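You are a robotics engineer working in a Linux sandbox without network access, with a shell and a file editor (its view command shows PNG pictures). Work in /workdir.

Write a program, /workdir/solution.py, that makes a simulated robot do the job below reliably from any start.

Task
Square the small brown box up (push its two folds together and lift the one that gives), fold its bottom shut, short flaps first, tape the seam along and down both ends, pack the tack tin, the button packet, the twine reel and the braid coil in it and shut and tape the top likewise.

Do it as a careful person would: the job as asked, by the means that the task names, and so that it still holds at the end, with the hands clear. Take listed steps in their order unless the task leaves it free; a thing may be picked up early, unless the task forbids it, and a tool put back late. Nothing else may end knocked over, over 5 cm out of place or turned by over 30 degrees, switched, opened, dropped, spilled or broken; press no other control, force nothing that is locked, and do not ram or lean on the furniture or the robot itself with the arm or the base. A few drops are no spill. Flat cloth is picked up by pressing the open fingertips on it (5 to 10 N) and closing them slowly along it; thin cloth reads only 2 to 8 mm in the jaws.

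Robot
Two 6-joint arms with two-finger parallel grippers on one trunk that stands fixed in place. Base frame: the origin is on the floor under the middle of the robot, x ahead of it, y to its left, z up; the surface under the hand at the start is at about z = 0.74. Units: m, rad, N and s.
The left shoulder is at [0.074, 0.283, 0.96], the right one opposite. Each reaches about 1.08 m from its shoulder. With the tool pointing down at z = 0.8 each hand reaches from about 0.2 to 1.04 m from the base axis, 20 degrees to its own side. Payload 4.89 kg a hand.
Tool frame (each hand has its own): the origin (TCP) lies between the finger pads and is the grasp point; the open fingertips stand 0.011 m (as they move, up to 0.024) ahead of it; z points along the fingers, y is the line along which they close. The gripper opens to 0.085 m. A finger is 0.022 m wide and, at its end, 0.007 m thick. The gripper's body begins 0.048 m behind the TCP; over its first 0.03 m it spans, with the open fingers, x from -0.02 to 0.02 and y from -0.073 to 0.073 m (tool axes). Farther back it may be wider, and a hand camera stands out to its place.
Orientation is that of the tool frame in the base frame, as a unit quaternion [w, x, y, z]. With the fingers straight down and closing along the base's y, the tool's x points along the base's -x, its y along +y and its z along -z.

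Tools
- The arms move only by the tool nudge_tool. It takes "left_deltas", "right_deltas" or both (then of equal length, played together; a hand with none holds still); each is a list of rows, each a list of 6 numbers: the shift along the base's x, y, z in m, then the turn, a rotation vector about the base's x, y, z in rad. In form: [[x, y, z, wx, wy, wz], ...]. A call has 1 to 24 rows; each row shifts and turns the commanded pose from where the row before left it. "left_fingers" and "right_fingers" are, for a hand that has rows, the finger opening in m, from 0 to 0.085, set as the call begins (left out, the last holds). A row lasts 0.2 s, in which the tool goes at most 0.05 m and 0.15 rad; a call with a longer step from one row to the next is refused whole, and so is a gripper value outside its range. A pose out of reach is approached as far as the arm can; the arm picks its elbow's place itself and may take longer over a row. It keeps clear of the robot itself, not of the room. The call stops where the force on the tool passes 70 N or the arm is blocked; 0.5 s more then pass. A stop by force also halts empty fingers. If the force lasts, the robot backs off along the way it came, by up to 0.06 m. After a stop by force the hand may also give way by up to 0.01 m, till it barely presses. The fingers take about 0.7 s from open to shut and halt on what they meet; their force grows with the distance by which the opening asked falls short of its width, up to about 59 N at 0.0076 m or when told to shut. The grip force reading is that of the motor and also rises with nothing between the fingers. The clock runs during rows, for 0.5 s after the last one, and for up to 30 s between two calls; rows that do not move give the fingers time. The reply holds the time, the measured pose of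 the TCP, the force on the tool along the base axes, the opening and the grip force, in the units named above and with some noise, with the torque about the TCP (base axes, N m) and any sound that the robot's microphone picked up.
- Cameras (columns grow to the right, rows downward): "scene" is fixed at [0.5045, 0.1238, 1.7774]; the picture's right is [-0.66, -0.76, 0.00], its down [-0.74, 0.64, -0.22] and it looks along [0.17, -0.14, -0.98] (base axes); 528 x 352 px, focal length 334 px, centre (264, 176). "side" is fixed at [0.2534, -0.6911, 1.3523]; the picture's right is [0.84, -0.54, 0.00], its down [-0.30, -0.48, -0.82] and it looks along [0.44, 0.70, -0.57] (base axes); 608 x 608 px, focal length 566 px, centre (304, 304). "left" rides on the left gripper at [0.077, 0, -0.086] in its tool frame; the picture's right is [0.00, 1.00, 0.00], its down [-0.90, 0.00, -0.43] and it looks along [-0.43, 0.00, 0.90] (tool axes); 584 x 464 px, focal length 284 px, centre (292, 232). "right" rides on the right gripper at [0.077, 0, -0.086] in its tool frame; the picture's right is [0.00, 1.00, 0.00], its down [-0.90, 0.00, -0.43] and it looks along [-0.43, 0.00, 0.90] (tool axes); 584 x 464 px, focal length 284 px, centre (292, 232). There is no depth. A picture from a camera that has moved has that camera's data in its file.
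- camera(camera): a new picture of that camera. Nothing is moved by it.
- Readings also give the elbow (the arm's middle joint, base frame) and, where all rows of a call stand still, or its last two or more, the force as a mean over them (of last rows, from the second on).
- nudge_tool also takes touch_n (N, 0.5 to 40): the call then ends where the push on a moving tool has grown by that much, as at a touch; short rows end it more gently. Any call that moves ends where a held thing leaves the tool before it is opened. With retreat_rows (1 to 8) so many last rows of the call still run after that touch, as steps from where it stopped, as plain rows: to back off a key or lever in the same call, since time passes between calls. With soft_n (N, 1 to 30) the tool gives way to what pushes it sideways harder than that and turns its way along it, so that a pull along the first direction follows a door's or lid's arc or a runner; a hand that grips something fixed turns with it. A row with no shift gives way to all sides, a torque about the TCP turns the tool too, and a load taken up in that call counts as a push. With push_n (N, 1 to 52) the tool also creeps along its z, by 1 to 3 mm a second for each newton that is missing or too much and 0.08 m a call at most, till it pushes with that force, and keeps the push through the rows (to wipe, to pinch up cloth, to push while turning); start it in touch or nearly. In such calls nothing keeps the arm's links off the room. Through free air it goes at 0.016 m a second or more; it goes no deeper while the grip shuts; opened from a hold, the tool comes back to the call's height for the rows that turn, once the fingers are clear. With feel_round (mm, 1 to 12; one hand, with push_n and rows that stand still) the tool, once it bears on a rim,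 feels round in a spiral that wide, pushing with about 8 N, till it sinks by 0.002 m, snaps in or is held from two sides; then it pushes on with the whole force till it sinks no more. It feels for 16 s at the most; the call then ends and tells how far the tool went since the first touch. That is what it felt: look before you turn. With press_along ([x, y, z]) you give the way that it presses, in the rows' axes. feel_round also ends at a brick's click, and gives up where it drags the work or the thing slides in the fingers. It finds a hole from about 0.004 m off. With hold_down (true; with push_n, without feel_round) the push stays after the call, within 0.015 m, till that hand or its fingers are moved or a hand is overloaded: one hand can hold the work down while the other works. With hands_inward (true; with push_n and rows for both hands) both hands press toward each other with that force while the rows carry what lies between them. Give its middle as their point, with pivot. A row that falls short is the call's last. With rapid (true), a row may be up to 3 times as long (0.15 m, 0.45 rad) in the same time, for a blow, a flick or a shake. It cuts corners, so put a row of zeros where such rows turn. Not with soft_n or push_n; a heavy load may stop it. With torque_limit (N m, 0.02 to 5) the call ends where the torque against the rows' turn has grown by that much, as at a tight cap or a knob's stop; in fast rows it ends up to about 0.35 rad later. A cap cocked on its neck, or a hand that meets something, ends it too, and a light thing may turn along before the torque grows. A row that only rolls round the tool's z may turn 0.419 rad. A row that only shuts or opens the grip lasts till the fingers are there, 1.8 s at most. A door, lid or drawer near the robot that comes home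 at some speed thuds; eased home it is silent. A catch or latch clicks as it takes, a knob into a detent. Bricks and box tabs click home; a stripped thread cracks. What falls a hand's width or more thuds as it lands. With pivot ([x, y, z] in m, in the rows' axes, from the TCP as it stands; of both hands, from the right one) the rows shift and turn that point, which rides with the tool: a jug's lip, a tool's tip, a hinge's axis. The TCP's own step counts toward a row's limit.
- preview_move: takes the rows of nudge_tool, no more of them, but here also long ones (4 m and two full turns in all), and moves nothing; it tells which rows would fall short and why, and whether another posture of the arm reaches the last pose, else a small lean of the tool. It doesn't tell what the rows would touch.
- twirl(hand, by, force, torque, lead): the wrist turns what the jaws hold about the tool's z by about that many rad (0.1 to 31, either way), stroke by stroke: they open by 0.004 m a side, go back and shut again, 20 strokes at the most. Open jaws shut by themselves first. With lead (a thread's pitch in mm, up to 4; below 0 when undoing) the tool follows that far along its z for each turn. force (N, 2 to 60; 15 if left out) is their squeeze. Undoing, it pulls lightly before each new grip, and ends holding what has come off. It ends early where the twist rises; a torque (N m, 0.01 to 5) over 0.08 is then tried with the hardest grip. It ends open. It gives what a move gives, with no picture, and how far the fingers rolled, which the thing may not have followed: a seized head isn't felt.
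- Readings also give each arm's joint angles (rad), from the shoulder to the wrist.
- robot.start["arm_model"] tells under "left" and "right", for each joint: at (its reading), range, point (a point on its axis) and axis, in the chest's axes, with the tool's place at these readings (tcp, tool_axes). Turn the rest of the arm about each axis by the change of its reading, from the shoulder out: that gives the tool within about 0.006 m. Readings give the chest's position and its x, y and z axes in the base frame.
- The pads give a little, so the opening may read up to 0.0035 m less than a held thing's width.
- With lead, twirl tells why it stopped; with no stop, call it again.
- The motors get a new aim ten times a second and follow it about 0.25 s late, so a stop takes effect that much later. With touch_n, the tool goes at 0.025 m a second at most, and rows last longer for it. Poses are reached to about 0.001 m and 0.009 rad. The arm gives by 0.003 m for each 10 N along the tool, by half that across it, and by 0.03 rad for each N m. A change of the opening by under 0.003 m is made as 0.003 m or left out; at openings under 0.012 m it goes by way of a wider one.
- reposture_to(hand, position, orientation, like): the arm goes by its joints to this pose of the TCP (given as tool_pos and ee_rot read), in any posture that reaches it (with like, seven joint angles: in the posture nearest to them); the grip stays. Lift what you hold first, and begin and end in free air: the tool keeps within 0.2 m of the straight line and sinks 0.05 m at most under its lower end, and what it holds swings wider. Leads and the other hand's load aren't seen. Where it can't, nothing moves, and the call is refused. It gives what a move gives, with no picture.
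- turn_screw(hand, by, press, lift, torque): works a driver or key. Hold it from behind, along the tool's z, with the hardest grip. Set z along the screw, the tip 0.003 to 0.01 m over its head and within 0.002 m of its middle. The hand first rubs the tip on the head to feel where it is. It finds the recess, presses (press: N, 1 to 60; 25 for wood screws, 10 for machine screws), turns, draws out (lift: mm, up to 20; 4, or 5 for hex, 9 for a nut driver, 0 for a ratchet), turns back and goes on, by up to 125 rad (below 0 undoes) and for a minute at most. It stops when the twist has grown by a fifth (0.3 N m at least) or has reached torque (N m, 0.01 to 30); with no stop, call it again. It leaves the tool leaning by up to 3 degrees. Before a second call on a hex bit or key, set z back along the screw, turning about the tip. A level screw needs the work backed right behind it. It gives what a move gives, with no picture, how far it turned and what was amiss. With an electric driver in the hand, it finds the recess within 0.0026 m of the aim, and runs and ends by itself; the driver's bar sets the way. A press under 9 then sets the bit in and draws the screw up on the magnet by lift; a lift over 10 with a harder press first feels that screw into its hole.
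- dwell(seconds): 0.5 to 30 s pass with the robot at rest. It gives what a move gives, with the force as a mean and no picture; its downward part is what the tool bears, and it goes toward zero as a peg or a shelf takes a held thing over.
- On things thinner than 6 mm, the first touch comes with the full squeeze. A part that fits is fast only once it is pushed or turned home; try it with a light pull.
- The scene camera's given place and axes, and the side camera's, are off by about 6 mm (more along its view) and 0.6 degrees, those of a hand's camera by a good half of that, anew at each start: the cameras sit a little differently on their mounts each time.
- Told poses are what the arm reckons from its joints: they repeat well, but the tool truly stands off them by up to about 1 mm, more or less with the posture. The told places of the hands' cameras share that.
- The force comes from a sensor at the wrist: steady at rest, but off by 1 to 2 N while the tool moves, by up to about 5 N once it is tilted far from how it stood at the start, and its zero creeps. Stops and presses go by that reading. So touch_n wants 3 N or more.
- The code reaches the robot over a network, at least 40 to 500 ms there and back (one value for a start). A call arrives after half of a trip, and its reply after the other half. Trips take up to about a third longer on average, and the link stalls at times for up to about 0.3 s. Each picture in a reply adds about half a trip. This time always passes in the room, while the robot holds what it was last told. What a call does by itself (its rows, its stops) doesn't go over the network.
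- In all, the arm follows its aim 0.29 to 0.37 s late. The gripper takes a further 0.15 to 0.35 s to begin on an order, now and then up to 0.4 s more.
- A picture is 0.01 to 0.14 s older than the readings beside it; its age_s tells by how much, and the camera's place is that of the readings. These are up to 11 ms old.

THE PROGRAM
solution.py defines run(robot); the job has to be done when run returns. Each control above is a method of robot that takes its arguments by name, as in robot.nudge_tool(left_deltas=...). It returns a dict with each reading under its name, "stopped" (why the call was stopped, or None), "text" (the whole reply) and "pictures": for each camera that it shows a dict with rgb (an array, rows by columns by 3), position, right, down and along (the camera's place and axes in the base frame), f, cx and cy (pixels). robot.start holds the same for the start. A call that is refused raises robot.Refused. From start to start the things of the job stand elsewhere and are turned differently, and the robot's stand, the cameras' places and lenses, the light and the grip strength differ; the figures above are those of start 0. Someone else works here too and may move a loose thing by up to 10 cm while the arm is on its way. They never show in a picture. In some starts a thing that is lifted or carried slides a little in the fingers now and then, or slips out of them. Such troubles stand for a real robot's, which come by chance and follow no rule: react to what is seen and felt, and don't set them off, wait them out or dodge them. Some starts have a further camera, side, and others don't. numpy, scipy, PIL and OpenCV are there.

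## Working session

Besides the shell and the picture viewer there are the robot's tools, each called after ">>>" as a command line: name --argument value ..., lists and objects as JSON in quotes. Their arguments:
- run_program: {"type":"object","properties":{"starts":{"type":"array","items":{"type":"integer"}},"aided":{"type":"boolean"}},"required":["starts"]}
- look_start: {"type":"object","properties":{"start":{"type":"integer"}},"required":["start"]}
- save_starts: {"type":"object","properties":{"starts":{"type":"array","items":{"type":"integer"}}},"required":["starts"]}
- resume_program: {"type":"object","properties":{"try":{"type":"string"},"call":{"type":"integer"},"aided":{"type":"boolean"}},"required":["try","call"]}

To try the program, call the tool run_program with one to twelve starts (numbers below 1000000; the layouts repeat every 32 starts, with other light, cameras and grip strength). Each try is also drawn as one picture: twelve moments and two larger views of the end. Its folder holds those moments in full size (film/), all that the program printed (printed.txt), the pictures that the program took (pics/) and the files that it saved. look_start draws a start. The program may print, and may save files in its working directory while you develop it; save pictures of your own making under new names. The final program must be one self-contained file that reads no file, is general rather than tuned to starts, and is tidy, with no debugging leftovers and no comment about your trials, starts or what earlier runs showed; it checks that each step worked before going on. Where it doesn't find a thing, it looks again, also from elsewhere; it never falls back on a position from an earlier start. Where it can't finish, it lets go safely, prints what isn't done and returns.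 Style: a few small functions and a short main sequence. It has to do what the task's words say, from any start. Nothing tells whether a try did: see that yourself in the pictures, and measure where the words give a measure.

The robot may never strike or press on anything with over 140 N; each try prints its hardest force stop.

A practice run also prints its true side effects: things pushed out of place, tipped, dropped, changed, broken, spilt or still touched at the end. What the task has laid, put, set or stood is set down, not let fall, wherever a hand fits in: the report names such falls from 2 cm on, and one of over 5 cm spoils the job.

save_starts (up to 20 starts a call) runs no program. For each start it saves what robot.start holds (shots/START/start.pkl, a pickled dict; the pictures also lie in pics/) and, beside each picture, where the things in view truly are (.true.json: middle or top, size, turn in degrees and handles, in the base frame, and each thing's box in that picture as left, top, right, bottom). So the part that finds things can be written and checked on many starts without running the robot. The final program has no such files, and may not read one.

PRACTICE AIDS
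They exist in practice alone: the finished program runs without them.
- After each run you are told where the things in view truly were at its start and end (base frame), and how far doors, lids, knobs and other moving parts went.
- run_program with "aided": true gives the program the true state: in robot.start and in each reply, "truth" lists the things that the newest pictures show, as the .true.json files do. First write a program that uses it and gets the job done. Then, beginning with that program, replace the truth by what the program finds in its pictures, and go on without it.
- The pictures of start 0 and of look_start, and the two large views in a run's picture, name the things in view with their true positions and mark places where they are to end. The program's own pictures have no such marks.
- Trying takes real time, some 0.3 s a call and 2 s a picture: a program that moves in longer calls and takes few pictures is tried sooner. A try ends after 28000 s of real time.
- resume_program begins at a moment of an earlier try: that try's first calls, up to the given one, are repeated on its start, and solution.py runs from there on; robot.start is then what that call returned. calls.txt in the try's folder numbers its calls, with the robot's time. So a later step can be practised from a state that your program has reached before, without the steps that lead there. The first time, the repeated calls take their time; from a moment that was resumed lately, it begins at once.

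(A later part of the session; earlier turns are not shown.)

View /workdir/v/a.png

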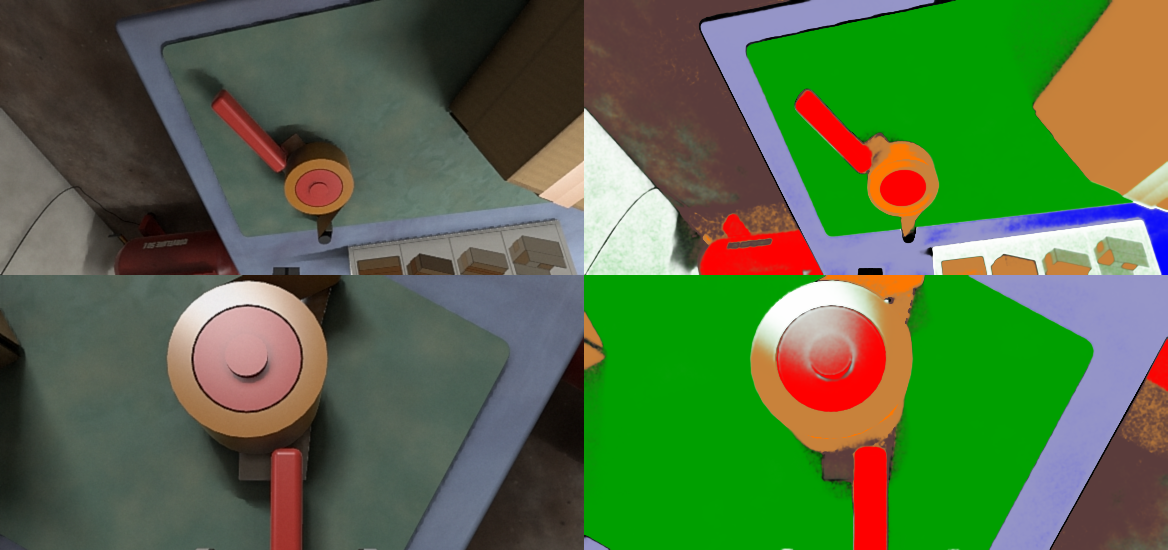

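```bash
cd /workdir; cat parts/1_base.py parts/2_vision.py
```

```text
"""Square a flat carton, shut and tape its bottom, pack four things, shut and tape its top.

Angles are in degrees.  A place on the table is (x, y, yaw); a hand's pose is (position, axes).
"""
import itertools
from collections import namedtuple
from functools import partial

import cv2
import numpy as np
from scipy.spatial.transform import Rotation

X, Y, Z = np.eye(3)
DOWN = np.diag([-1.0, 1.0, -1.0])
SIDE = {'left': 1, 'right': -1}
CAMERA = np.array([0.077, 0, -0.086])  # in the tool frame
BOARD_TOP = 0.746

# The carton's inner size, its flaps and the thickness of its card.
LENGTH, WIDTH, WALL, FLAP, CARD = 0.2, 0.14, 0.096, 0.07, 0.004

# The carton lying on a wall, open toward the robot: that wall's place, the angle of the side walls,
# the widths of that wall and of the side walls, and how far the carton reaches beyond its middle.
Lying = namedtuple('Lying', 'place angle under side far', defaults=(1.2, LENGTH, WIDTH, WALL / 2 + FLAP))

# The standing carton: its place (x across it, y along it), the height of its walls' upper edge,
# the angles of its short and long upper flaps (0 upright, 90 shut) and whether they are taped.
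Box = namedtuple('Box', 'place rim short long taped', defaults=(False,))


class Failed(Exception):
    """A step could not be done."""


# ---------------------------------------------------------------- geometry

def sin(a):
    return np.sin(np.radians(a))


def cos(a):
    return np.cos(np.radians(a))


def heading(a):
    return np.array([cos(a), sin(a), 0.0])


def bearing(v):
    return np.degrees(np.arctan2(v[1], v[0]))


def apart(a, b):
    return np.hypot(a[0] - b[0], a[1] - b[1])


def turn(axis, a):
    return Rotation.from_rotvec(np.radians(a) * axis).as_matrix()


def at(place, x=0.0, y=0.0, z=0.0):
    """A point given in the axes of a place on the board."""
    return np.array([place[0], place[1], BOARD_TOP]) + turn(Z, place[2]) @ (x, y, z)


def aim(azimuth, pitch, roll=0):
    """Axes of a hand that points to the azimuth, pitched down; at roll 0 its camera trails."""
    return turn(Z, azimuth) @ turn(Y, pitch - 90) @ DOWN @ turn(Z, roll)


def shifted(pose, by):
    return pose[0] + by, pose[1]


def fingertips(point, axes, opening, *normals):
    """Pose in which the fingertips just touch the planes through the point with these normals."""
    ahead = np.interp(opening, [0.024, 0.05, 0.068, 0.085], [0.0235, 0.021, 0.017, 0.011])
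    half = (0.011, opening / 2 + 0.007)
    return point - ahead * axes[:, 2] + sum(n * (np.abs(n @ axes[:, :2]) @ half) for n in normals), axes


def shoulder(hand):
    return np.array([0.06, 0.42 * SIDE[hand], 0.96])


def wrist_angles(hand, pose):
    """Azimuth of the arm's plane, then the pitch, swing and roll of the tool against that plane (rad)."""
    wrist = pose[0] - 0.242 * pose[1][:, 2] - shoulder(hand)
    plane = np.arctan2(wrist[1], wrist[0]) + SIDE[hand] * np.arcsin(0.134 / np.hypot(*wrist[:2]))
    return np.r_[plane, Rotation.from_matrix(turn(Z, -np.degrees(plane)) @ pose[1] @ DOWN).as_euler('YXZ')]


def reaches(hand, pose):
    """Whether the arm takes this pose with some room left at the elbow and the wrist."""
    plane, pitch, swing, roll = np.degrees(wrist_angles(hand, pose))
    joint = pose[0] - 0.242 * pose[1][:, 2] - 0.1 * (cos(pitch) * heading(plane) - sin(pitch) * Z) - shoulder(hand)
    return np.hypot(joint @ heading(plane), joint[2]) < 0.807 and abs(swing) < 60 and abs(roll) < 168


def between(hand, start, end, count):
    """Poses from start to end, turning as the wrist does, so that no joint runs into its limit."""
    angles = np.linspace(wrist_angles(hand, start), wrist_angles(hand, end), count + 1)[1:]
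    axes = (Rotation.from_euler('z', angles[:, :1]) * Rotation.from_euler('YXZ', angles[:, 1:])).as_matrix() @ DOWN
    return list(zip(np.linspace(start[0], end[0], count + 1)[1:], axes))


def rows(poses):
    """The steps from each pose to the next, as nudge_tool takes them."""
    return np.array([np.r_[b[0] - a[0], Rotation.from_matrix(b[1] @ a[1].T).as_rotvec()]
                     for a, b in zip(poses, poses[1:])])


# ---------------------------------------------------------------- moving

class Bot:
    """The robot, with the last aim of each hand and what is known of its cameras and of the things."""

    def __init__(self, robot):
        self.robot, self.reply = robot, robot.start
        self.aimed = {hand: self.pose(hand) for hand in SIDE}
        self.holding = set()
        self.sounds = ''
        self.mount = {hand: np.zeros(3) for hand in SIDE}
        self.board = np.array([0.8, -0.2, 0.0])
        self.box = None
        self.loose = {}  # last seen places of the tape gun and of the things yet to be packed
        self.gun_home = None  # where the tape gun goes back to, while it is in use

    def pose(self, hand):
        w, x, y, z = self.reply[hand + '_ee_rot']
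        return np.array(self.reply[hand + '_tool_pos']), Rotation.from_quat([x, y, z, w]).as_matrix()

    def force(self, hand):
        return np.array(self.reply[hand + '_contact_force'])

    def track(self, paths, step, spin):
        """The paths, leg by leg in step with each other, cut into poses one row apart."""
        track = {hand: [self.aimed[hand]] for hand in paths}
        for ends in zip(*paths.values()):
            count, excess = 0, 2
            while excess > 1:
                count = max(count + 1, int(count * excess))
                legs = {hand: between(hand, track[hand][-1], end, count) for hand, end in zip(paths, ends)}
                steps = np.vstack([rows(track[hand][-1:] + legs[hand]) for hand in paths]).reshape(-1, 2, 3)
                excess = (np.linalg.norm(steps, axis=2) / (step, np.radians(spin))).max()
            for hand in paths:
                track[hand] += legs[hand]
        return {hand: poses[1:] for hand, poses in track.items()}

    def follow(self, paths, openings, step=0.04, spin=8, rest=0, **options):
        """Take the hands along their paths; tells whether a touch ended the move."""
        track = {hand: poses + poses[-1:] * rest for hand, poses in self.track(paths, step, spin).items()}
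        fingers = {hand + '_fingers': width for hand, width in openings.items() if width is not None}
        while all(track.values()):
            deltas = {hand + '_deltas': rows([self.aimed[hand]] + track[hand][:24]).tolist() for hand in track}
            self.reply = self.robot.nudge_tool(**deltas, **fingers, **options)
            self.sounds += self.reply.get('heard') or ''
            stop = self.reply['stopped'] or next((key for key in self.reply if 'out of reach' in key), None)
            fingers = {}
            if not stop:
                self.aimed.update({hand: poses[:24][-1] for hand, poses in track.items()})
                track = {hand: poses[24:] for hand, poses in track.items()}
                continue
            self.aimed.update({hand: self.pose(hand) for hand in track})
            if 'force on the tool changed' in stop:
                return True
            if 'left the tool' not in stop:
                raise Failed(stop)
            if self.holding & set(track):
                self.holding -= set(track)
                raise Failed('it slipped out of the fingers')
            done = np.argmin(sum(np.array([np.linalg.norm(p - self.aimed[hand][0]) for p, _ in track[hand][:24]])
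                                 for hand in track))
            track = {hand: poses[done:] for hand, poses in track.items()}
        return False

    def move(self, hand, *path, opening=None, **options):
        return self.follow({hand: path}, {hand: opening}, **options)

    def move_both(self, *path, openings=(None, None), **options):
        """Each point of the path is a pair: the left hand's pose and the right hand's."""
        return self.follow(dict(zip(SIDE, zip(*path))), dict(zip(SIDE, openings)), **options)

    def feel(self, hand, pose, force=4):
        """Go slowly toward the pose; tells whether the hand met something."""
        return self.move(hand, pose, step=0.005, touch_n=force)

    def press(self, hand, force):
        """Bear down from where the hand is and stay so."""
        self.move(hand, self.aimed[hand], rest=8, push_n=force, press_along=[0, 0, -1], hold_down=True)
        self.aimed[hand] = self.pose(hand)

    def leave(self, hand, by, step=0.015):
        """Come away from a press, which has shifted the arm's own aim, and take up that aim again."""
        self.move(hand, shifted(self.aimed[hand], by), step=step, rest=2)
        self.aimed[hand] = self.pose(hand)

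    def grip(self, hand, opening):
        self.move(hand, self.aimed[hand], opening=opening, rest=5)
        self.holding.add(hand)

    def release(self, hand, opening):
        self.holding.discard(hand)
        self.move(hand, self.aimed[hand], opening=opening, rest=4)

    def wait(self, seconds):
        self.reply = self.robot.dwell(seconds=seconds)

    def heard(self, sound):
        """Whether this sound came since the last time of asking."""
        sounds, self.sounds = self.sounds, ''
        return sound in sounds

    def park(self, hand):
        self.move(hand, (shoulder(hand) + (0.46, 0.02 * SIDE[hand], 0.15), DOWN))


# ---------------------------------------------------------------- seeing

# Colours relative to the green board: log red/green, log blue/green, log brightness.
TONES = {
    'board': [(0, 0, 0), (0.02, 0.02, -0.7), (0.08, 0.05, 0.5)],
    'table': [(0.11, 0.28, 0.15), (0.11, 0.27, -0.35)],
    'floor': [(0.35, -0.02, -1.1)],
    'yellow': [(0.2, -0.25, 0.8)],
    'card': [(0.38, -0.2, 0.4), (0.38, -0.2, -0.2), (0.38, -0.2, -0.8), (0.5, -0.35, -0.4)],
    'red': [(1.1, 0.1, -0.6), (0.7, 0.15, 0)],
    'orange': [(0.58, -0.7, -0.2)],
    'blue': [(-0.25, 0.55, -0.3), (-0.02, 0.4, 0.1), (-0.1, 0.45, -1), (0.07, 0.29, 0.6)],
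    'white': [(0.17, 0.13, 0.9), (0.17, 0.13, 0.2)],
    'black': [(0.15, 0.13, -0.6), (0.13, 0.23, -0.9), (0.12, 0.15, -1.4)],
}

# What to look for: its convex bodies as a function of its parameters, its colours, the step
# in which to search each parameter, and the least contrast (0 to 1) with its surroundings.
Shape = namedtuple('Shape', 'name model colours step least')


def silhouette(pic, bodies):
    mask = np.zeros(pic['rgb'].shape[:2], np.float32)
    axes = np.column_stack([pic['right'], pic['down'], pic['along']])
    for body in bodies:
        q = (body - pic['position']) @ axes
        pixels = pic['f'] * q[:, :2] / np.maximum(q[:, 2:], 0.05) + (pic['cx'] - 0.5, pic['cy'] - 0.5)
        cv2.fillConvexPoly(mask, cv2.convexHull(np.int32(pixels * 16)), 1, cv2.LINE_8, 4)
    return mask


def picture(bot, camera):
    """A new picture, without the fingers, and for each named colour how much each pixel looks like it."""
    pic = dict(bot.robot.camera(camera=camera)['pictures'][camera], board=bot.board)
    if camera in SIDE:
        pic.update(rgb=pic['rgb'][:275], position=pic['position'] + bot.aimed[camera][1] @ bot.mount[camera])
    rgb = cv2.GaussianBlur(pic['rgb'].astype(np.float32), (0, 0), 0.8)
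    tone = np.log(rgb + 4) @ np.float32([[1, 0, 0], [-1, -1, 1], [0, 1, 0]])
    on_board = tone[silhouette(pic, BOARD.model(*bot.board)) > 0]
    if len(on_board) < 500:
        on_board = tone.reshape(-1, 3)
    warmth = on_board[:, 0] + on_board[:, 1]
    tone -= np.median(on_board[warmth < np.percentile(warmth, 15) + 0.1], axis=0)
    near = {name: sum((np.square((tone - np.float32(t)) * np.float32([1, 1, 0.2])).sum(2) + 0.002) ** -3 for t in tones)
            for name, tones in TONES.items()}
    total = sum(near.values())
    return dict(pic, shares={name: share / total for name, share in near.items()})


def middle_of(bodies):
    return (np.vstack(bodies).min(0) + np.vstack(bodies).max(0)) / 2


def fit(pic, shape, guess, spread, hidden=()):
    """Parameters, within spread of the guess, at which the shape best covers the pixels of its colours.

    The shape may swell or shrink a little, and isn't sought where the hidden bodies show.
    Gives None where it doesn't stand out.
    """
    like = sum(pic['shares'][colour] * part for colour, part in shape.colours.items())
    like = cv2.morphologyEx(like, cv2.MORPH_CLOSE, np.ones((5, 5))) * (1 - silhouette(pic, hidden))
    weight = (like - 0.5 * cv2.GaussianBlur(like, (0, 0), 12) - 0.25).astype(np.float32).ravel()

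    def mask(p):
        bodies = shape.model(*p[:-1])
        middle, swell = middle_of(bodies), np.clip(p[-1], -0.07, 0.05)
        return silhouette(pic, [body + swell * (body - middle) for body in bodies])

    def score(p):
        on_table = np.all(np.abs(p[:2] - pic['board'][:2]) < (0.23, 0.58))
        return mask(p).ravel() @ weight if on_table else -np.inf

    grid = [np.arange(-round(s / d), round(s / d) + 1) * d if s else [0] for s, d in zip(spread, shape.step)]
    best = max((np.r_[np.add(guess, offset), 0] for offset in itertools.product(*grid)), key=score)
    moves = np.array([m for m in itertools.product((0, -1, 1), repeat=len(best)) if np.count_nonzero(m) < 3])
    for scale in 0.5 ** np.arange(1, 7):
        for _ in range(6):
            last, best = best, max(best + scale * moves * np.r_[shape.step, 0.05], key=score)
            if (best == last).all():
                break
    inside = mask(best)
    around = cv2.dilate(inside, np.ones((13, 13))) - inside
    contrast = like[inside > 0].mean() - like[around > 0].mean() if min(inside.sum(), around.sum()) > 100 else 0
    return best[:-1] if contrast > shape.least else None


def look(bot, hand, target, swing, elevation, distance, roll=0):
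    """A picture of the target from the hand's camera, swung round from the side of the shoulder."""
    for pitch in range(elevation, 30, -4):
        sight = aim(bearing(target - shoulder(hand)) + swing, pitch, roll)
        axes = sight @ turn(Y, 10)
        pose = target - distance * sight[:, 2] - axes @ CAMERA, axes
        if reaches(hand, pose):
            break
    bot.move(hand, pose, rest=1)
    return picture(bot, hand)


def find(bot, hand, shape, guess, spread, hidden=()):
    """Parameters of a shape near the guess; looks from other sides while it doesn't show clearly."""
    for swing, elevation in ((0, 58), (-25, 68), (25, 50)):
        found, around = guess, spread
        for _ in range(2):
            pic = look(bot, hand, middle_of(shape.model(*found)), swing, elevation, 0.45)
            last, found = found, fit(pic, shape, found, around, hidden)
            if found is None:
                break
            if apart(found, last) < 0.05:
                return found
            around = np.minimum(spread, shape.step)
    raise Failed(f'the {shape.name} is not to be seen')


def find_again(bot, hand, shape, place, hidden=()):
    """The place of a shape as the hand sees it from just above, before it closes in."""
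    found = fit(picture(bot, hand), shape, place, (0.02, 0.02, 0), hidden)
    if found is None or apart(found, place) > 0.025:
        raise Failed(f'the {shape.name} is no longer where it was seen')
    return found


def block(xs, ys, zs):
    return np.array(list(itertools.product(xs, ys, zs)))


def drum(x, y, radius, zs):
    return np.array([[x + radius * cos(a), y + radius * sin(a), z] for a in range(0, 360, 20) for z in zs])


def placed(bodies, x, y, yaw):
    axes = np.array([heading(yaw), heading(yaw + 90), Z])
    return [body @ axes + (x, y, BOARD_TOP) for body in bodies]


BOARD = Shape('board', partial(placed, [block((-0.18, 0.18), (-0.44, 0.44), (0,))]), {'board': 1, 'card': 0.5},
              (0.04, 0.04, 4), 0.3)


def lying_bodies(box):
    half = box.under / 2 + CARD * sin(box.angle) / 2
    wall = block((-WALL / 2 - FLAP, box.far), (-half, half), (0, CARD))
    upper = wall + (0, -box.side * cos(box.angle), box.side * sin(box.angle) + CARD)
    return placed([np.vstack([wall, upper])], *box.place)


def standing_bodies(box):
    across, along = WIDTH / 2 + CARD, LENGTH / 2 + CARD
    short = block((CARD / 2 - WIDTH / 2, WIDTH / 2 - CARD / 2), (-CARD / 2, CARD / 2), (0, FLAP))
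    long = block((-CARD / 2, CARD / 2), (-LENGTH / 2, LENGTH / 2), (0, FLAP))
    bodies = [np.vstack([block((-x, x), (-y, y), (0, box.rim)) for x, y in ((across, LENGTH / 2), (WIDTH / 2, along))])]
    for s in (-1, 1):
        bodies.append(short @ turn(X, -s * box.short) + (0, s * (along - CARD / 2), box.rim - CARD))
        bodies.append(long @ turn(Y, s * box.long) + (s * (across - CARD / 2), 0, box.rim))
    return placed(bodies, *box.place)


FLAT = Shape('flat box', lambda *place: lying_bodies(Lying(place)), {'card': 1}, (0.03, 0.03, 10), 0.7)


def see_box(bot, unsure=False, **expected):
    """Look where the box is, and at what angle its side walls or its long flaps stand once they are bent."""
    box = bot.box = bot.box._replace(**expected)
    bodies, free = (standing_bodies, 'long') if isinstance(box, Box) else (lying_bodies, 'angle')

    def posed(x, y, yaw, angle):
        return box._replace(place=np.array([x, y, yaw]), **{free: angle})

    angle = getattr(box, free)
    bent = abs(angle) > 5 or unsure and free == 'long'
    shape = Shape('box', lambda *p: bodies(posed(*p)), {'card': 1}, (0.03, 0.03, 10, 12 * bent), 0.62)
    bot.box = posed(*find(bot, 'right', shape, (*box.place, angle), (0.12, 0.12, 60 if unsure else 20, 0)))
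    return bot.box


def survey(bot):
    """Find the board and the flat box, and from the box how far each hand's camera is off."""
    def sure(shape, found):
        if found is None:
            raise Failed(f'the {shape.name} is not to be seen')
        return found

    def view(hand, roll):
        pic = look(bot, hand, at(flat, y=-WIDTH / 2), 0, 60, 0.49, roll)
        return sure(FLAT, fit(pic, FLAT, flat, (0.03, 0.03, 0)))

    def correct(hand, seen):
        error = bot.aimed[hand][1].T @ (at(flat, y=-WIDTH / 2) - at(seen, y=-WIDTH / 2))
        ray = turn(Y, -10) @ Z
        if np.linalg.norm(error) > 0.018:
            raise Failed('the flat box does not lie still')
        bot.mount[hand] += error - ray * (error @ ray)

    bot.park('left')
    bot.board = sure(BOARD, fit(picture(bot, 'scene'), BOARD, bot.board, (0.16, 0.28, 0)))
    flat = find(bot, 'right', FLAT, bot.board + (0, WIDTH / 2, 0), (0.12, 0.12, 20))
    views = [view('right', roll) for roll in (90, -90)]
    flat = np.mean(views, axis=0)
    correct('right', views[1])
    bot.board = sure(BOARD, fit(look(bot, 'right', at(bot.board), -10, 65, 0.52), BOARD, bot.board, (0.04, 0.04, 0)))
    bot.park('right')
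    correct('left', view('left', 0))
    bot.park('left')
    bot.box = Lying(flat)
```

```bash
cd /workdir; cat parts/3_square.py parts/4_shut.py
```

```text
# ---------------------------------------------------------------- squaring and turning the box

def work_place(bot, left_of_middle):
    """Where both arms get at the standing box: near the board's front edge, turned for taping."""
    return np.array([max(bot.board[0] - 0.075, 0.68), min(bot.board[1] + left_of_middle, -0.2), 60])


def slide_flat(bot):
    """Slide the flat box to where the fingers have room at both folds."""
    goal = np.array([np.clip(0.77, bot.board[0] - 0.05, bot.board[0] + 0.04), bot.board[1] - 0.035])
    flat = bot.box.place
    middle = at(flat, y=-WIDTH / 2)
    if apart(middle, goal) < 0.015:
        return
    shift = np.r_[goal - middle[:2], 0]
    pose = fingertips(middle + 0.01 * Z, aim(flat[2], 90), 0.085)
    bot.move('right', shifted(pose, 0.1 * Z), shifted(pose, 0.02 * Z), opening=0.085)
    bot.feel('right', shifted(pose, -0.012 * Z))
    if bot.aimed['right'][0][2] < pose[0][2] - 0.006:
        raise Failed('the flat box is not under the fingers')
    bot.press('right', 7)
    bot.move('right', shifted(bot.aimed['right'], shift - 0.002 * Z), step=0.01)
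    bot.leave('right', 0.05 * Z)
    if apart(at(see_box(bot, place=flat + shift).place, y=-WIDTH / 2), goal) > 0.015:
        raise Failed('the flat box is not where it was slid to')


def right_fold(flat, angle):
    """The fold that rises as the side walls turn up to the angle."""
    return at(flat, 0, -LENGTH / 2 - WIDTH * cos(angle) - CARD * sin(angle),
              0.0015 + WIDTH * sin(angle) - CARD / 2 * (1 - cos(angle)))


def left_stop(flat, squeeze, gap=0.001, swing=0):
    """The left fingers, reaching forward, with their side against the fold that stays down."""
    return fingertips(at(flat, 0, LENGTH / 2 - squeeze, gap), aim(flat[2] + swing, 50, 90), 0, heading(flat[2] + 90), Z)


def lift_fold(bot):
    """Push the two folds together and lift the right one till the walls stand upright."""
    def paddle(angle, squeeze):
        axes = turn(Z, flat[2]) @ turn(X, np.interp(angle, [20, 50], [-10, 0])) @ aim(0, 90, -90)
        pose = fingertips(right_fold(flat, angle) + squeeze * heading(flat[2] + 90), axes, 0.05)
        return shifted(pose, 0.011 * axes[:, 0])

    def pair(angle):
        squeeze = np.interp(angle, [8, 20, 35, 50], [0.018, 0.011, 0.005, 0.002])
        gap = np.interp(angle, [20, 35], [-0.0012, 0.001])
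        return left_stop(flat, squeeze - CARD * sin(angle), gap), paddle(angle, squeeze)

    if bot.box.angle > 10:
        return
    slide_flat(bot)
    flat = bot.box.place
    beside = left_stop(flat, -0.008), paddle(0, -0.008)
    bot.move_both(*[[shifted(p, h * Z) for p in beside] for h in (0.12, 0.03)], openings=(0, 0.05))
    if bot.move_both(beside, step=0.005, touch_n=6):
        raise Failed('something lies under the fingers beside the folds')
    bot.move_both((left_stop(flat, -0.007, -0.0012), beside[1]), pair(0), step=0.005, rest=1)
    if max(np.linalg.norm(bot.force(hand)) for hand in SIDE) < 20:
        bot.move_both(beside, step=0.005)
        raise Failed('the folds are not between the fingers')
    bot.move_both(*[pair(a) for a in range(2, 36, 3)], rest=1)
    if np.linalg.norm(bot.force('right')) > 18:
        bot.move_both(*[pair(a) for a in range(30, -1, -3)], beside, step=0.008)
        raise Failed('the fold does not give')
    aside = -0.035 * heading(flat[2] + 90)
    bot.move_both(*[[shifted(p, aside * k) for p in pair(35 + 15 * k)] for k in np.linspace(0.2, 1, 5)])
    flat = flat + aside
    bot.box = Lying(flat, 36)
    bot.move('left', *[left_stop(flat, -0.003, swing=swing) for swing in (-20, -40, -62)], spin=5)
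    bot.move('right', *[paddle(a, 0.002) for a in np.linspace(56, 92, 7)], rest=2)
    bot.move('right', *[paddle(a, 0) for a in np.linspace(84, 30, 8)], paddle(30, -0.03))


def square_up(bot):
    """Hook the lifted fold and bend the walls well past square, so that they spring back to square."""
    def hook(angle, outward=0.0):
        axes = turn(Z, flat[2]) @ turn(X, 25) @ DOWN
        tip = right_fold(flat, angle) + (0.005 - outward) * heading(flat[2] + 90) - 0.013 * Z
        return tip - axes @ (0, -0.0425, 0.011), axes

    def past(angle):
        return shifted(top, WIDTH * (-cos(angle) * heading(flat[2] + 90) + (sin(angle) - 1) * Z))

    lift_fold(bot)
    flat, start = bot.box.place, bot.box.angle - 4
    if start > 74:
        return
    stop = left_stop(flat, -0.003, swing=-62)
    if apart(bot.aimed['left'][0], stop[0]) > 0.01:
        bot.move('left', shifted(stop, (0, 0.02, 0.12)), shifted(stop, (0, 0.01, 0.01)), opening=0)
        bot.feel('left', stop)
    bot.move('right', shifted(hook(start, 0.025), 0.06 * Z), hook(start, 0.015), opening=0.085)
    bot.move('right', *[hook(a) for a in np.linspace(start, 90, 10)])
    bot.move('right', shifted(hook(90, 0.006), -0.014 * Z), step=0.005)
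    bot.press('right', 9)
    if bot.force('right')[2] < 4:
        raise Failed('the lifted fold is not under the hand')
    away = shifted(bot.aimed['left'], 0.025 * heading(flat[2] + 90) + 0.05 * Z)
    bot.move('left', away, shifted(away, (-0.1, 0.1, 0.17)))
    top = shifted(bot.aimed['right'], -0.002 * Z)
    bot.move('right', *[past(a) for a in np.linspace(93, 130, 12)], rest=1)
    bot.wait(6)
    bot.move('right', *[shifted(past(a), 0.004 * Z) for a in np.linspace(124, 94, 6)],
             shifted(past(94), (0, -0.03, 0.03)))
    bot.leave('right', (-0.05, -0.02, 0.09))
    bot.park('left')
    if abs(see_box(bot, place=flat + (0, 0.02, 0), angle=87).angle - 90) > 12:
        raise Failed('the box does not stay square')


def stand_up(bot, left_of_middle):
    """Pinch the upper flap of the lying box, swing the box upright and set it down at the work place."""
    def carried(tilt, place, gap):
        axes = turn(Z, place[2]) @ turn(Y, tilt)
        return at(place, z=gap + box.far * sin(tilt) + middle[2] * cos(tilt)) + axes @ grasp, axes @ aim(0, 0, -90)

    def swing(*parts):
        path = [carried(10 + 80 * k, tipped + (upright - tipped) * k, 0.012) for k in parts]
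        bot.move('right', *path, step=0.02, spin=5)

    box = bot.box
    if isinstance(box, Box):
        return
    middle = np.array([0, -box.side * cos(box.angle) / 2, box.side * sin(box.angle) / 2 + CARD])
    grasp = middle + (0.03 - WALL / 2 - FLAP, 0, -CARD / 2)
    quarter = np.array([0, 0, 90 * (box.under == WIDTH)])
    goal = work_place(bot, left_of_middle) - quarter
    start = np.r_[at(box.place, y=middle[1])[:2], box.place[2]]
    tipped = np.r_[at(start, x=box.far * (1 - cos(10)) + middle[2] * sin(10))[:2], start[2]]
    upright = np.r_[goal[0], start[1:]]
    pinch = at(box.place, *(middle + grasp)), aim(start[2], 10, -90)
    before = shifted(pinch, -0.06 * pinch[1][:, 2])
    bot.move('right', shifted(before, (-0.02, 0, 0.08)), before, opening=0.045)
    if bot.feel('right', pinch, 5):
        raise Failed('the fingers met the edge of the flap')
    bot.move('right', carried(10, tipped, 0), opening=0, step=0.012, rest=3)
    if bot.reply['right_grip_width'] < 0.0015:
        raise Failed('the flap is not in the fingers')
    bot.holding.add('right')
    swing(*np.linspace(0.1, 0.6, 6))
    bot.box = Box(upright + quarter, box.far + WALL / 2 + 0.001, 0, 0)
    swing(0.7, 0.8, 0.9, 1)
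    bot.move('right', *[carried(90, upright + (goal - upright) * k, 0.015) for k in np.linspace(0.2, 1, 5)],
             step=0.015, spin=5)
    bot.feel('right', carried(90, goal, -0.004))
    bot.release('right', 0.03)
    bot.move('right', shifted(bot.aimed['right'], 0.055 * Z))
    see_box(bot, place=goal + quarter)


def slide_box(bot, left_of_middle):
    """Draw the open box by a short flap to the work place, unless it stands there."""
    def pinch(place):
        return at(place, 0, -(LENGTH + CARD) / 2, box.rim + FLAP - 0.025), aim(place[2], 90)

    def astray():
        return apart(bot.box.place, goal) > 0.025 or abs(bot.box.place[2] - goal[2]) > 8

    box, goal = bot.box, work_place(bot, left_of_middle)
    if not astray():
        return
    bot.move('right', shifted(pinch(box.place), 0.06 * Z), opening=0.04)
    if bot.feel('right', pinch(box.place)):
        raise Failed('the fingers met the edge of the flap')
    bot.grip('right', 0)
    if bot.reply['right_grip_width'] < 0.0015:
        raise Failed('the flap is not in the fingers')
    bot.move('right', *map(pinch, np.linspace(box.place, goal, 5)[1:]), step=0.008, spin=2)
    bot.release('right', 0.04)
    bot.move('right', shifted(pinch(goal), 0.07 * Z))
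    see_box(bot, place=goal)
    if astray():
        raise Failed('the box is not where it was drawn to')


def lay_on_end(bot):
    """Clamp the box between both hands and lay it on its end, with its taped side away from the robot."""
    def clamp(place, height, tilt, gap):
        frame = turn(Z, place[2] - 90) @ turn(Y, tilt)
        return [fingertips(at(place, side * (WIDTH / 2 + CARD + gap), 0, height),
                           frame @ turn(Y, 20) @ turn(Z, -40 * side) @ aim(0, 0, 90 * side), 0.05,
                           side * heading(place[2])) for side in SIDE.values()]

    def tip(*parts):
        heights = [0.015 + max(low * cos(90 * k) + high * sin(90 * k), low) for k in parts]
        bot.move_both(*[clamp(box.place + (end - box.place) * min(1, 2 * k), height, 90 * k, -0.004)
                        for k, height in zip(parts, heights)], step=0.012, spin=4)

    box = bot.box
    if isinstance(box, Lying):
        return
    low, high = box.rim - WALL / 2, LENGTH / 2 + CARD
    end = np.array([work_place(bot, 0)[0] - 0.015, box.place[1], 95])
    bot.move_both([shifted(p, 0.14 * Z) for p in clamp(box.place, low, 0, 0.03)], openings=(0.05, 0.05))
    if bot.move_both(clamp(box.place, low, 0, 0.02), touch_n=6):
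        raise Failed('the fingers met the box from above')
    bot.move_both(clamp(box.place, low, 0, -0.004), step=0.005, rest=2)
    if min(side * bot.force(hand) @ heading(box.place[2]) for hand, side in SIDE.items()) < 3:
        raise Failed('the box is not between the hands')
    tip(*np.linspace(0, 0.45, 8))
    bot.box = Lying(end - (0, 0, 90), 90, WIDTH, LENGTH, WALL / 2 + CARD / 2)
    tip(*np.linspace(0.52, 1, 8))
    bot.move_both(clamp(end, high, 90, -0.004), step=0.006, rest=1)
    bot.move_both(clamp(end, high, 90, 0.015), step=0.006)
    bot.move_both([shifted(p, (-0.1, 0, 0.13)) for p in clamp(end, high, 50, 0.04)])
    bot.park('left')
    see_box(bot)


# ---------------------------------------------------------------- flaps and tape

def on_flaps(box, long, angle, hands, side=1, radius=0.045, along=0.0):
    """Both hands' poses against the outer (side 1) or inner (side -1) faces of a pair of flaps."""
    poses = []
    for sign, (axes, opening) in zip(SIDE.values(), hands):
        out = sign * heading(box.place[2] + (0 if long else 90))
        hinge = at(box.place, 0, along, box.rim - (0 if long else CARD)) + out * (CARD + (WIDTH if long else LENGTH)) / 2
        face = side * (cos(angle) * out + sin(angle) * Z)
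        point = hinge + radius * (cos(angle) * Z - sin(angle) * out) + CARD / 2 * face
        if side * angle < 0 < side:
            point, face = hinge + FLAP * (cos(angle) * Z - sin(angle) * out) + CARD / 2 * out - 0.015 * Z, out
        poses.append(fingertips(point, axes, opening, face))
    return poses


def bend(bot, long, hands, start, end, back, seconds, **where):
    """Bend a pair of flaps from start to end, hold them there and ease them back; tells whether they went."""
    def arc(a, b):
        return [on_flaps(box, long, angle, hands, **where) for angle in np.linspace(a, b, int(abs(b - a) / 9) + 2)]

    def lifted(poses):
        return [(np.r_[p[:2], BOARD_TOP + box.rim + FLAP + 0.033], axes) for p, axes in poses]

    box = bot.box
    path = arc(start, end)
    bot.move_both(lifted(path[0]), openings=[opening for _, opening in hands], rest=2)
    free = [bot.force(hand) for hand in SIDE]
    if bot.move_both(path[0], step=0.005, touch_n=6):
        raise Failed('the fingers met the edge of a flap')
    jammed = bot.move_both(*path, touch_n=22)
    if jammed:
        reached = np.argmin([np.linalg.norm(left[0] - bot.aimed['left'][0]) for left, _ in path])
        bot.move_both(*path[max(reached - 1, 0)::-1])
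    else:
        bot.wait(seconds)
        borne = min(bot.force(hand)[2] - force[2] for hand, force in zip(SIDE, free))
        bot.move_both(*arc(end, back)[1:])
    bot.move_both(lifted(bot.aimed.values()))
    bot.park('left')
    if not jammed and borne < 1.5:
        raise Failed('a flap was not under the fingers')
    return not jammed


def fold_short_flaps(bot):
    """Fold the short flaps flat, then well past flat, so that they spring back to flat."""
    for start, end, back, seconds, rests in ((-20, 90, 40, 0.5, 45), (30, 147, 70, 8, 88)):
        place = bot.box.place
        if bot.box.short >= rests:
            continue
        if not bend(bot, False, [(aim(place[2] - 90, 68), 0.024), (aim(place[2] + 90, 96), 0.024)], start, end, back, seconds):
            raise Failed('the short flaps jam')
        if apart(see_box(bot, short=rests).place, place) > 0.025:
            bot.box = bot.box._replace(short=rests - 1)
            raise Failed('the box moved under the fingers')


def fold_flaps(bot):
    """Fold the short flaps, then the long ones, which spring half open again."""
    if bot.box.short == 0:
        slide_box(bot, 0.05)
    fold_short_flaps(bot)
    yaw = bot.box.place[2]
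    start = min(bot.box.long, 0) - 14
    if not bend(bot, True, [(aim(yaw - 90, 50), 0), (aim(yaw, 55), 0.024)], start, 95, 42, 5, along=0.05):
        bot.box = bot.box._replace(short=75, long=0)
        raise Failed('the long flaps jam on the short ones')
    if see_box(bot, long=52).long < 35:
        raise Failed('the long flaps do not stay folded')


def hold_down(bot, x, y, azimuth, opening):
    """Bear on the top of the box with the left fingertips."""
    box = bot.box
    pose = fingertips(at(box.place, x, y, box.rim + CARD / 2), aim(box.place[2] + azimuth, 50), opening, Z)
    bot.move('left', shifted(pose, 0.07 * Z), opening=opening)
    bot.move('left', shifted(pose, 0.003 * Z), step=0.01)
    bot.press('left', 18)
    if abs(bot.aimed['left'][0][2] - pose[0][2]) > 0.008:
        raise Failed('the long flaps do not go down')


# The tape gun in its own axes: from the middle of its roller, x toward its nose, y toward its blade.
GUN = Shape('tape gun', partial(placed, [block((-0.294, -0.157), (0.022, 0.044), (0.014, 0.044)),
                                         drum(-0.102, 0.06, 0.0525, (0.005, 0.053))]),
            {'red': 1, 'orange': 1, 'card': 0.8}, (0.02, 0.02, 10), 0.6)
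GUN_AXIS = 0.029  # height of the middle plane of the lying gun
GUN_GRASP = np.array([-0.186, 0.033, 0.003]), aim(0, 62, 180)
ROLLER = 0.012
TAB = 0.065  # how far the tape goes down each end


def holding_gun(roller, axes):
    return roller + axes @ GUN_GRASP[0], axes @ GUN_GRASP[1]


def on_gun(place, height=0.0):
    return holding_gun(at(place, z=GUN_AXIS + height), turn(Z, place[2]))


def see_hub(bot):
    """Column, row and radius, in the hand's picture, of the dark ring round the hub of the held tape gun."""
    def match(radius):
        ring = cv2.circle(np.zeros((2 * radius + 1,) * 2, np.float32), (radius, radius), radius, 1)
        _, score, _, middle = cv2.minMaxLoc(cv2.filter2D(dark, -1, ring / ring.sum(), borderType=cv2.BORDER_CONSTANT))
        return score, *middle, radius

    red = np.log(bot.robot.camera(camera='right')['pictures']['right']['rgb'][:250, :, 0] + np.float32(4))
    dark = np.clip(cv2.GaussianBlur(red, (0, 0), 4) - cv2.GaussianBlur(red, (0, 0), 1.5), -0.2, 0.2)
    return np.array(max(map(match, range(80, 140)))[1:])


def take_gun(bot):
    """Pick the tape gun up; gives where its hub showed before it was lifted."""
    guess = bot.loose.get(GUN.name, (*at(bot.board, 0.14, -0.375)[:2], bot.board[2]))
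    gun = bot.loose[GUN.name] = find(bot, 'right', GUN, guess, (0.12, 0.12, 30))
    bot.move('right', on_gun(gun, 0.2), shifted(on_gun(gun, 0.1), -0.06 * heading(gun[2])), opening=0.06, rest=1)
    find_again(bot, 'right', GUN, gun)
    bot.move('right', on_gun(gun, 0.05))
    if bot.feel('right', on_gun(gun), 6):
        raise Failed('the fingers met the tape gun from above')
    bot.grip('right', 0)
    if abs(bot.reply['right_grip_width'] - 0.022) > 0.004:
        raise Failed('the handle of the tape gun is not in the fingers')
    if bot.gun_home is None:
        bot.gun_home = gun
    seat = see_hub(bot)
    bot.move('right', on_gun(gun, 0.03), step=0.005)
    return seat


def lay_gun(bot):
    gun = bot.loose[GUN.name] = bot.gun_home
    height = min(bot.aimed['right'][0][2] - on_gun(gun)[0][2], 0.32)
    bot.move('right', on_gun(gun, height), on_gun(gun, 0.025), step=0.015, spin=4)
    bot.feel('right', on_gun(gun, -0.01), 6)
    bot.release('right', 0.06)
    bot.gun_home = None
    bot.move('right', on_gun(gun, 0.2))


def run_tape(bot, seat):
    """Roll the tape up one end, along the seam and down the other end, and cut it.

    The roller's place is (y, z): along the seam from the box's middle, and up from its top.
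    Tells whether the tape was heard to come off its roll on every face, unbroken, and to part at the cut.
    """
    def roller(y, z, lean):
        nose, blade = -cos(lean) * Z - sin(lean) * along, sin(lean) * Z - cos(lean) * along
        return holding_gun(at(box.place, 0, y, top + z), np.column_stack([nose, blade, np.cross(nose, blade)]))

    def roller_now():
        position, axes = bot.pose('right')
        return (turn(Z, -box.place[2]) @ (position - axes @ GUN_GRASP[1].T @ GUN_GRASP[0] - at(box.place, z=top)))[1:]

    def go(*path, step=0.006):
        bot.move('right', *[roller(*point) for point in path], step=step, spin=4)

    def roll(toward, way):
        """Press the roller toward a face and roll it along; gives the place where it stands then."""
        free = bot.force('right')
        press = dict(push_n=np.clip(8 - free[:2] @ toward[:2], 4, 15), press_along=list(toward))
        bot.move('right', bot.aimed['right'], rest=14, **press)
        if (free - bot.force('right')) @ toward < 3:
            raise Failed('the roller does not bear on the box')
        whole.append(not bot.heard('snap'))
        bot.move('right', shifted(bot.aimed['right'], way), step=0.005, rest=1, **press)
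        if (free - bot.force('right')) @ way > 7 * np.linalg.norm(way):
            raise Failed('the roller is caught')
        on_end = not toward[2]  # there the tape may part where it meets that of the other seam
        whole.append((on_end or 'snap' not in bot.sounds) and bot.heard('rip'))
        return roller_now()

    box, whole = bot.box, []
    along, top, end = heading(box.place[2] + 90), box.rim + CARD / 2, LENGTH / 2 + CARD + ROLLER
    bot.move('right', shifted(bot.aimed['right'], 0.17 * Z), step=0.015)
    go((-end - 0.04, 0.03, -10), (-end - 0.025, -TAB, -10), step=0.015)
    if np.any(np.abs(see_hub(bot) - seat) > (15, 15, 3)):
        raise Failed('the tape gun has slid in the fingers')
    if not bot.feel('right', roller(-end + 0.025, -TAB, -10)):
        raise Failed('the tape gun did not meet the box')
    middle, bot.sounds = roller_now()[0] + end - 0.001, ''
    roll(along, (TAB - 0.005) * Z)
    bot.leave('right', 0.022 * Z, step=0.004)
    while bot.feel('right', roller(middle - end + 0.018, roller_now()[1], -10), 3):
        bot.leave('right', 0.006 * Z)
        if roller_now()[1] > 0.045:
            raise Failed('the roller does not get over the edge')
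    y, level = roll(-Z, 0.095 * along)
    slid = level - ROLLER  # how far the gun stands out of the fingers beyond the grasp
    bot.leave('right', 0.007 * Z)
    bot.leave('left', 0.05 * Z)
    hold_down(bot, 0.056, 0.02, -120, 0)
    go(*[(y + slid * (sin(lean) + sin(10)), ROLLER + slid * cos(lean) + 0.003, lean) for lean in range(-10, 54, 9)],
       step=0.015)
    far = middle + end + slid
    roll(-Z, (far - 0.017 - roller_now()[0]) * along)
    bot.leave('right', 0.022 * along, step=0.004)
    go((far + 0.009, 0, 53), (far + 0.005, slid * cos(53) - 0.009, 53))
    y, z = roll(-along, -0.044 * Z)
    bot.aimed['right'] = roller(y, z, 53)
    for rise, lean in ((0, 42), (0, 38), (0, 34), (0.012, 46), (0.012, 38), (0.012, 33)):
        go((y - 0.001, z + rise, lean))
        if 'snap' in bot.sounds:
            break
    bot.leave('right', 0.03 * along)
    go((far + 0.03, 0.07, lean), step=0.015)
    bot.leave('left', 0.06 * Z)
    bot.park('left')
    go((0, 0.06, 0), step=0.015)
    return all(whole) and bot.heard('snap')


def tape_seam(bot):
    """Hold the long flaps shut with the left hand and tape the seam with the gun in the right."""
    if not bot.box.taped:
        bot.park('right')
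        hold_down(bot, 0, 0.06, -90, 0.085)
        if not run_tape(bot, take_gun(bot)):
            raise Failed('the tape is not stuck in one piece')
        bot.box = bot.box._replace(long=90, taped=True)
    elif bot.gun_home is not None:
        take_gun(bot)
    if bot.gun_home is not None:
        lay_gun(bot)
    if see_box(bot).long < 65:
        bot.box = bot.box._replace(taped=False)
        raise Failed('the tape does not hold the flaps')
```

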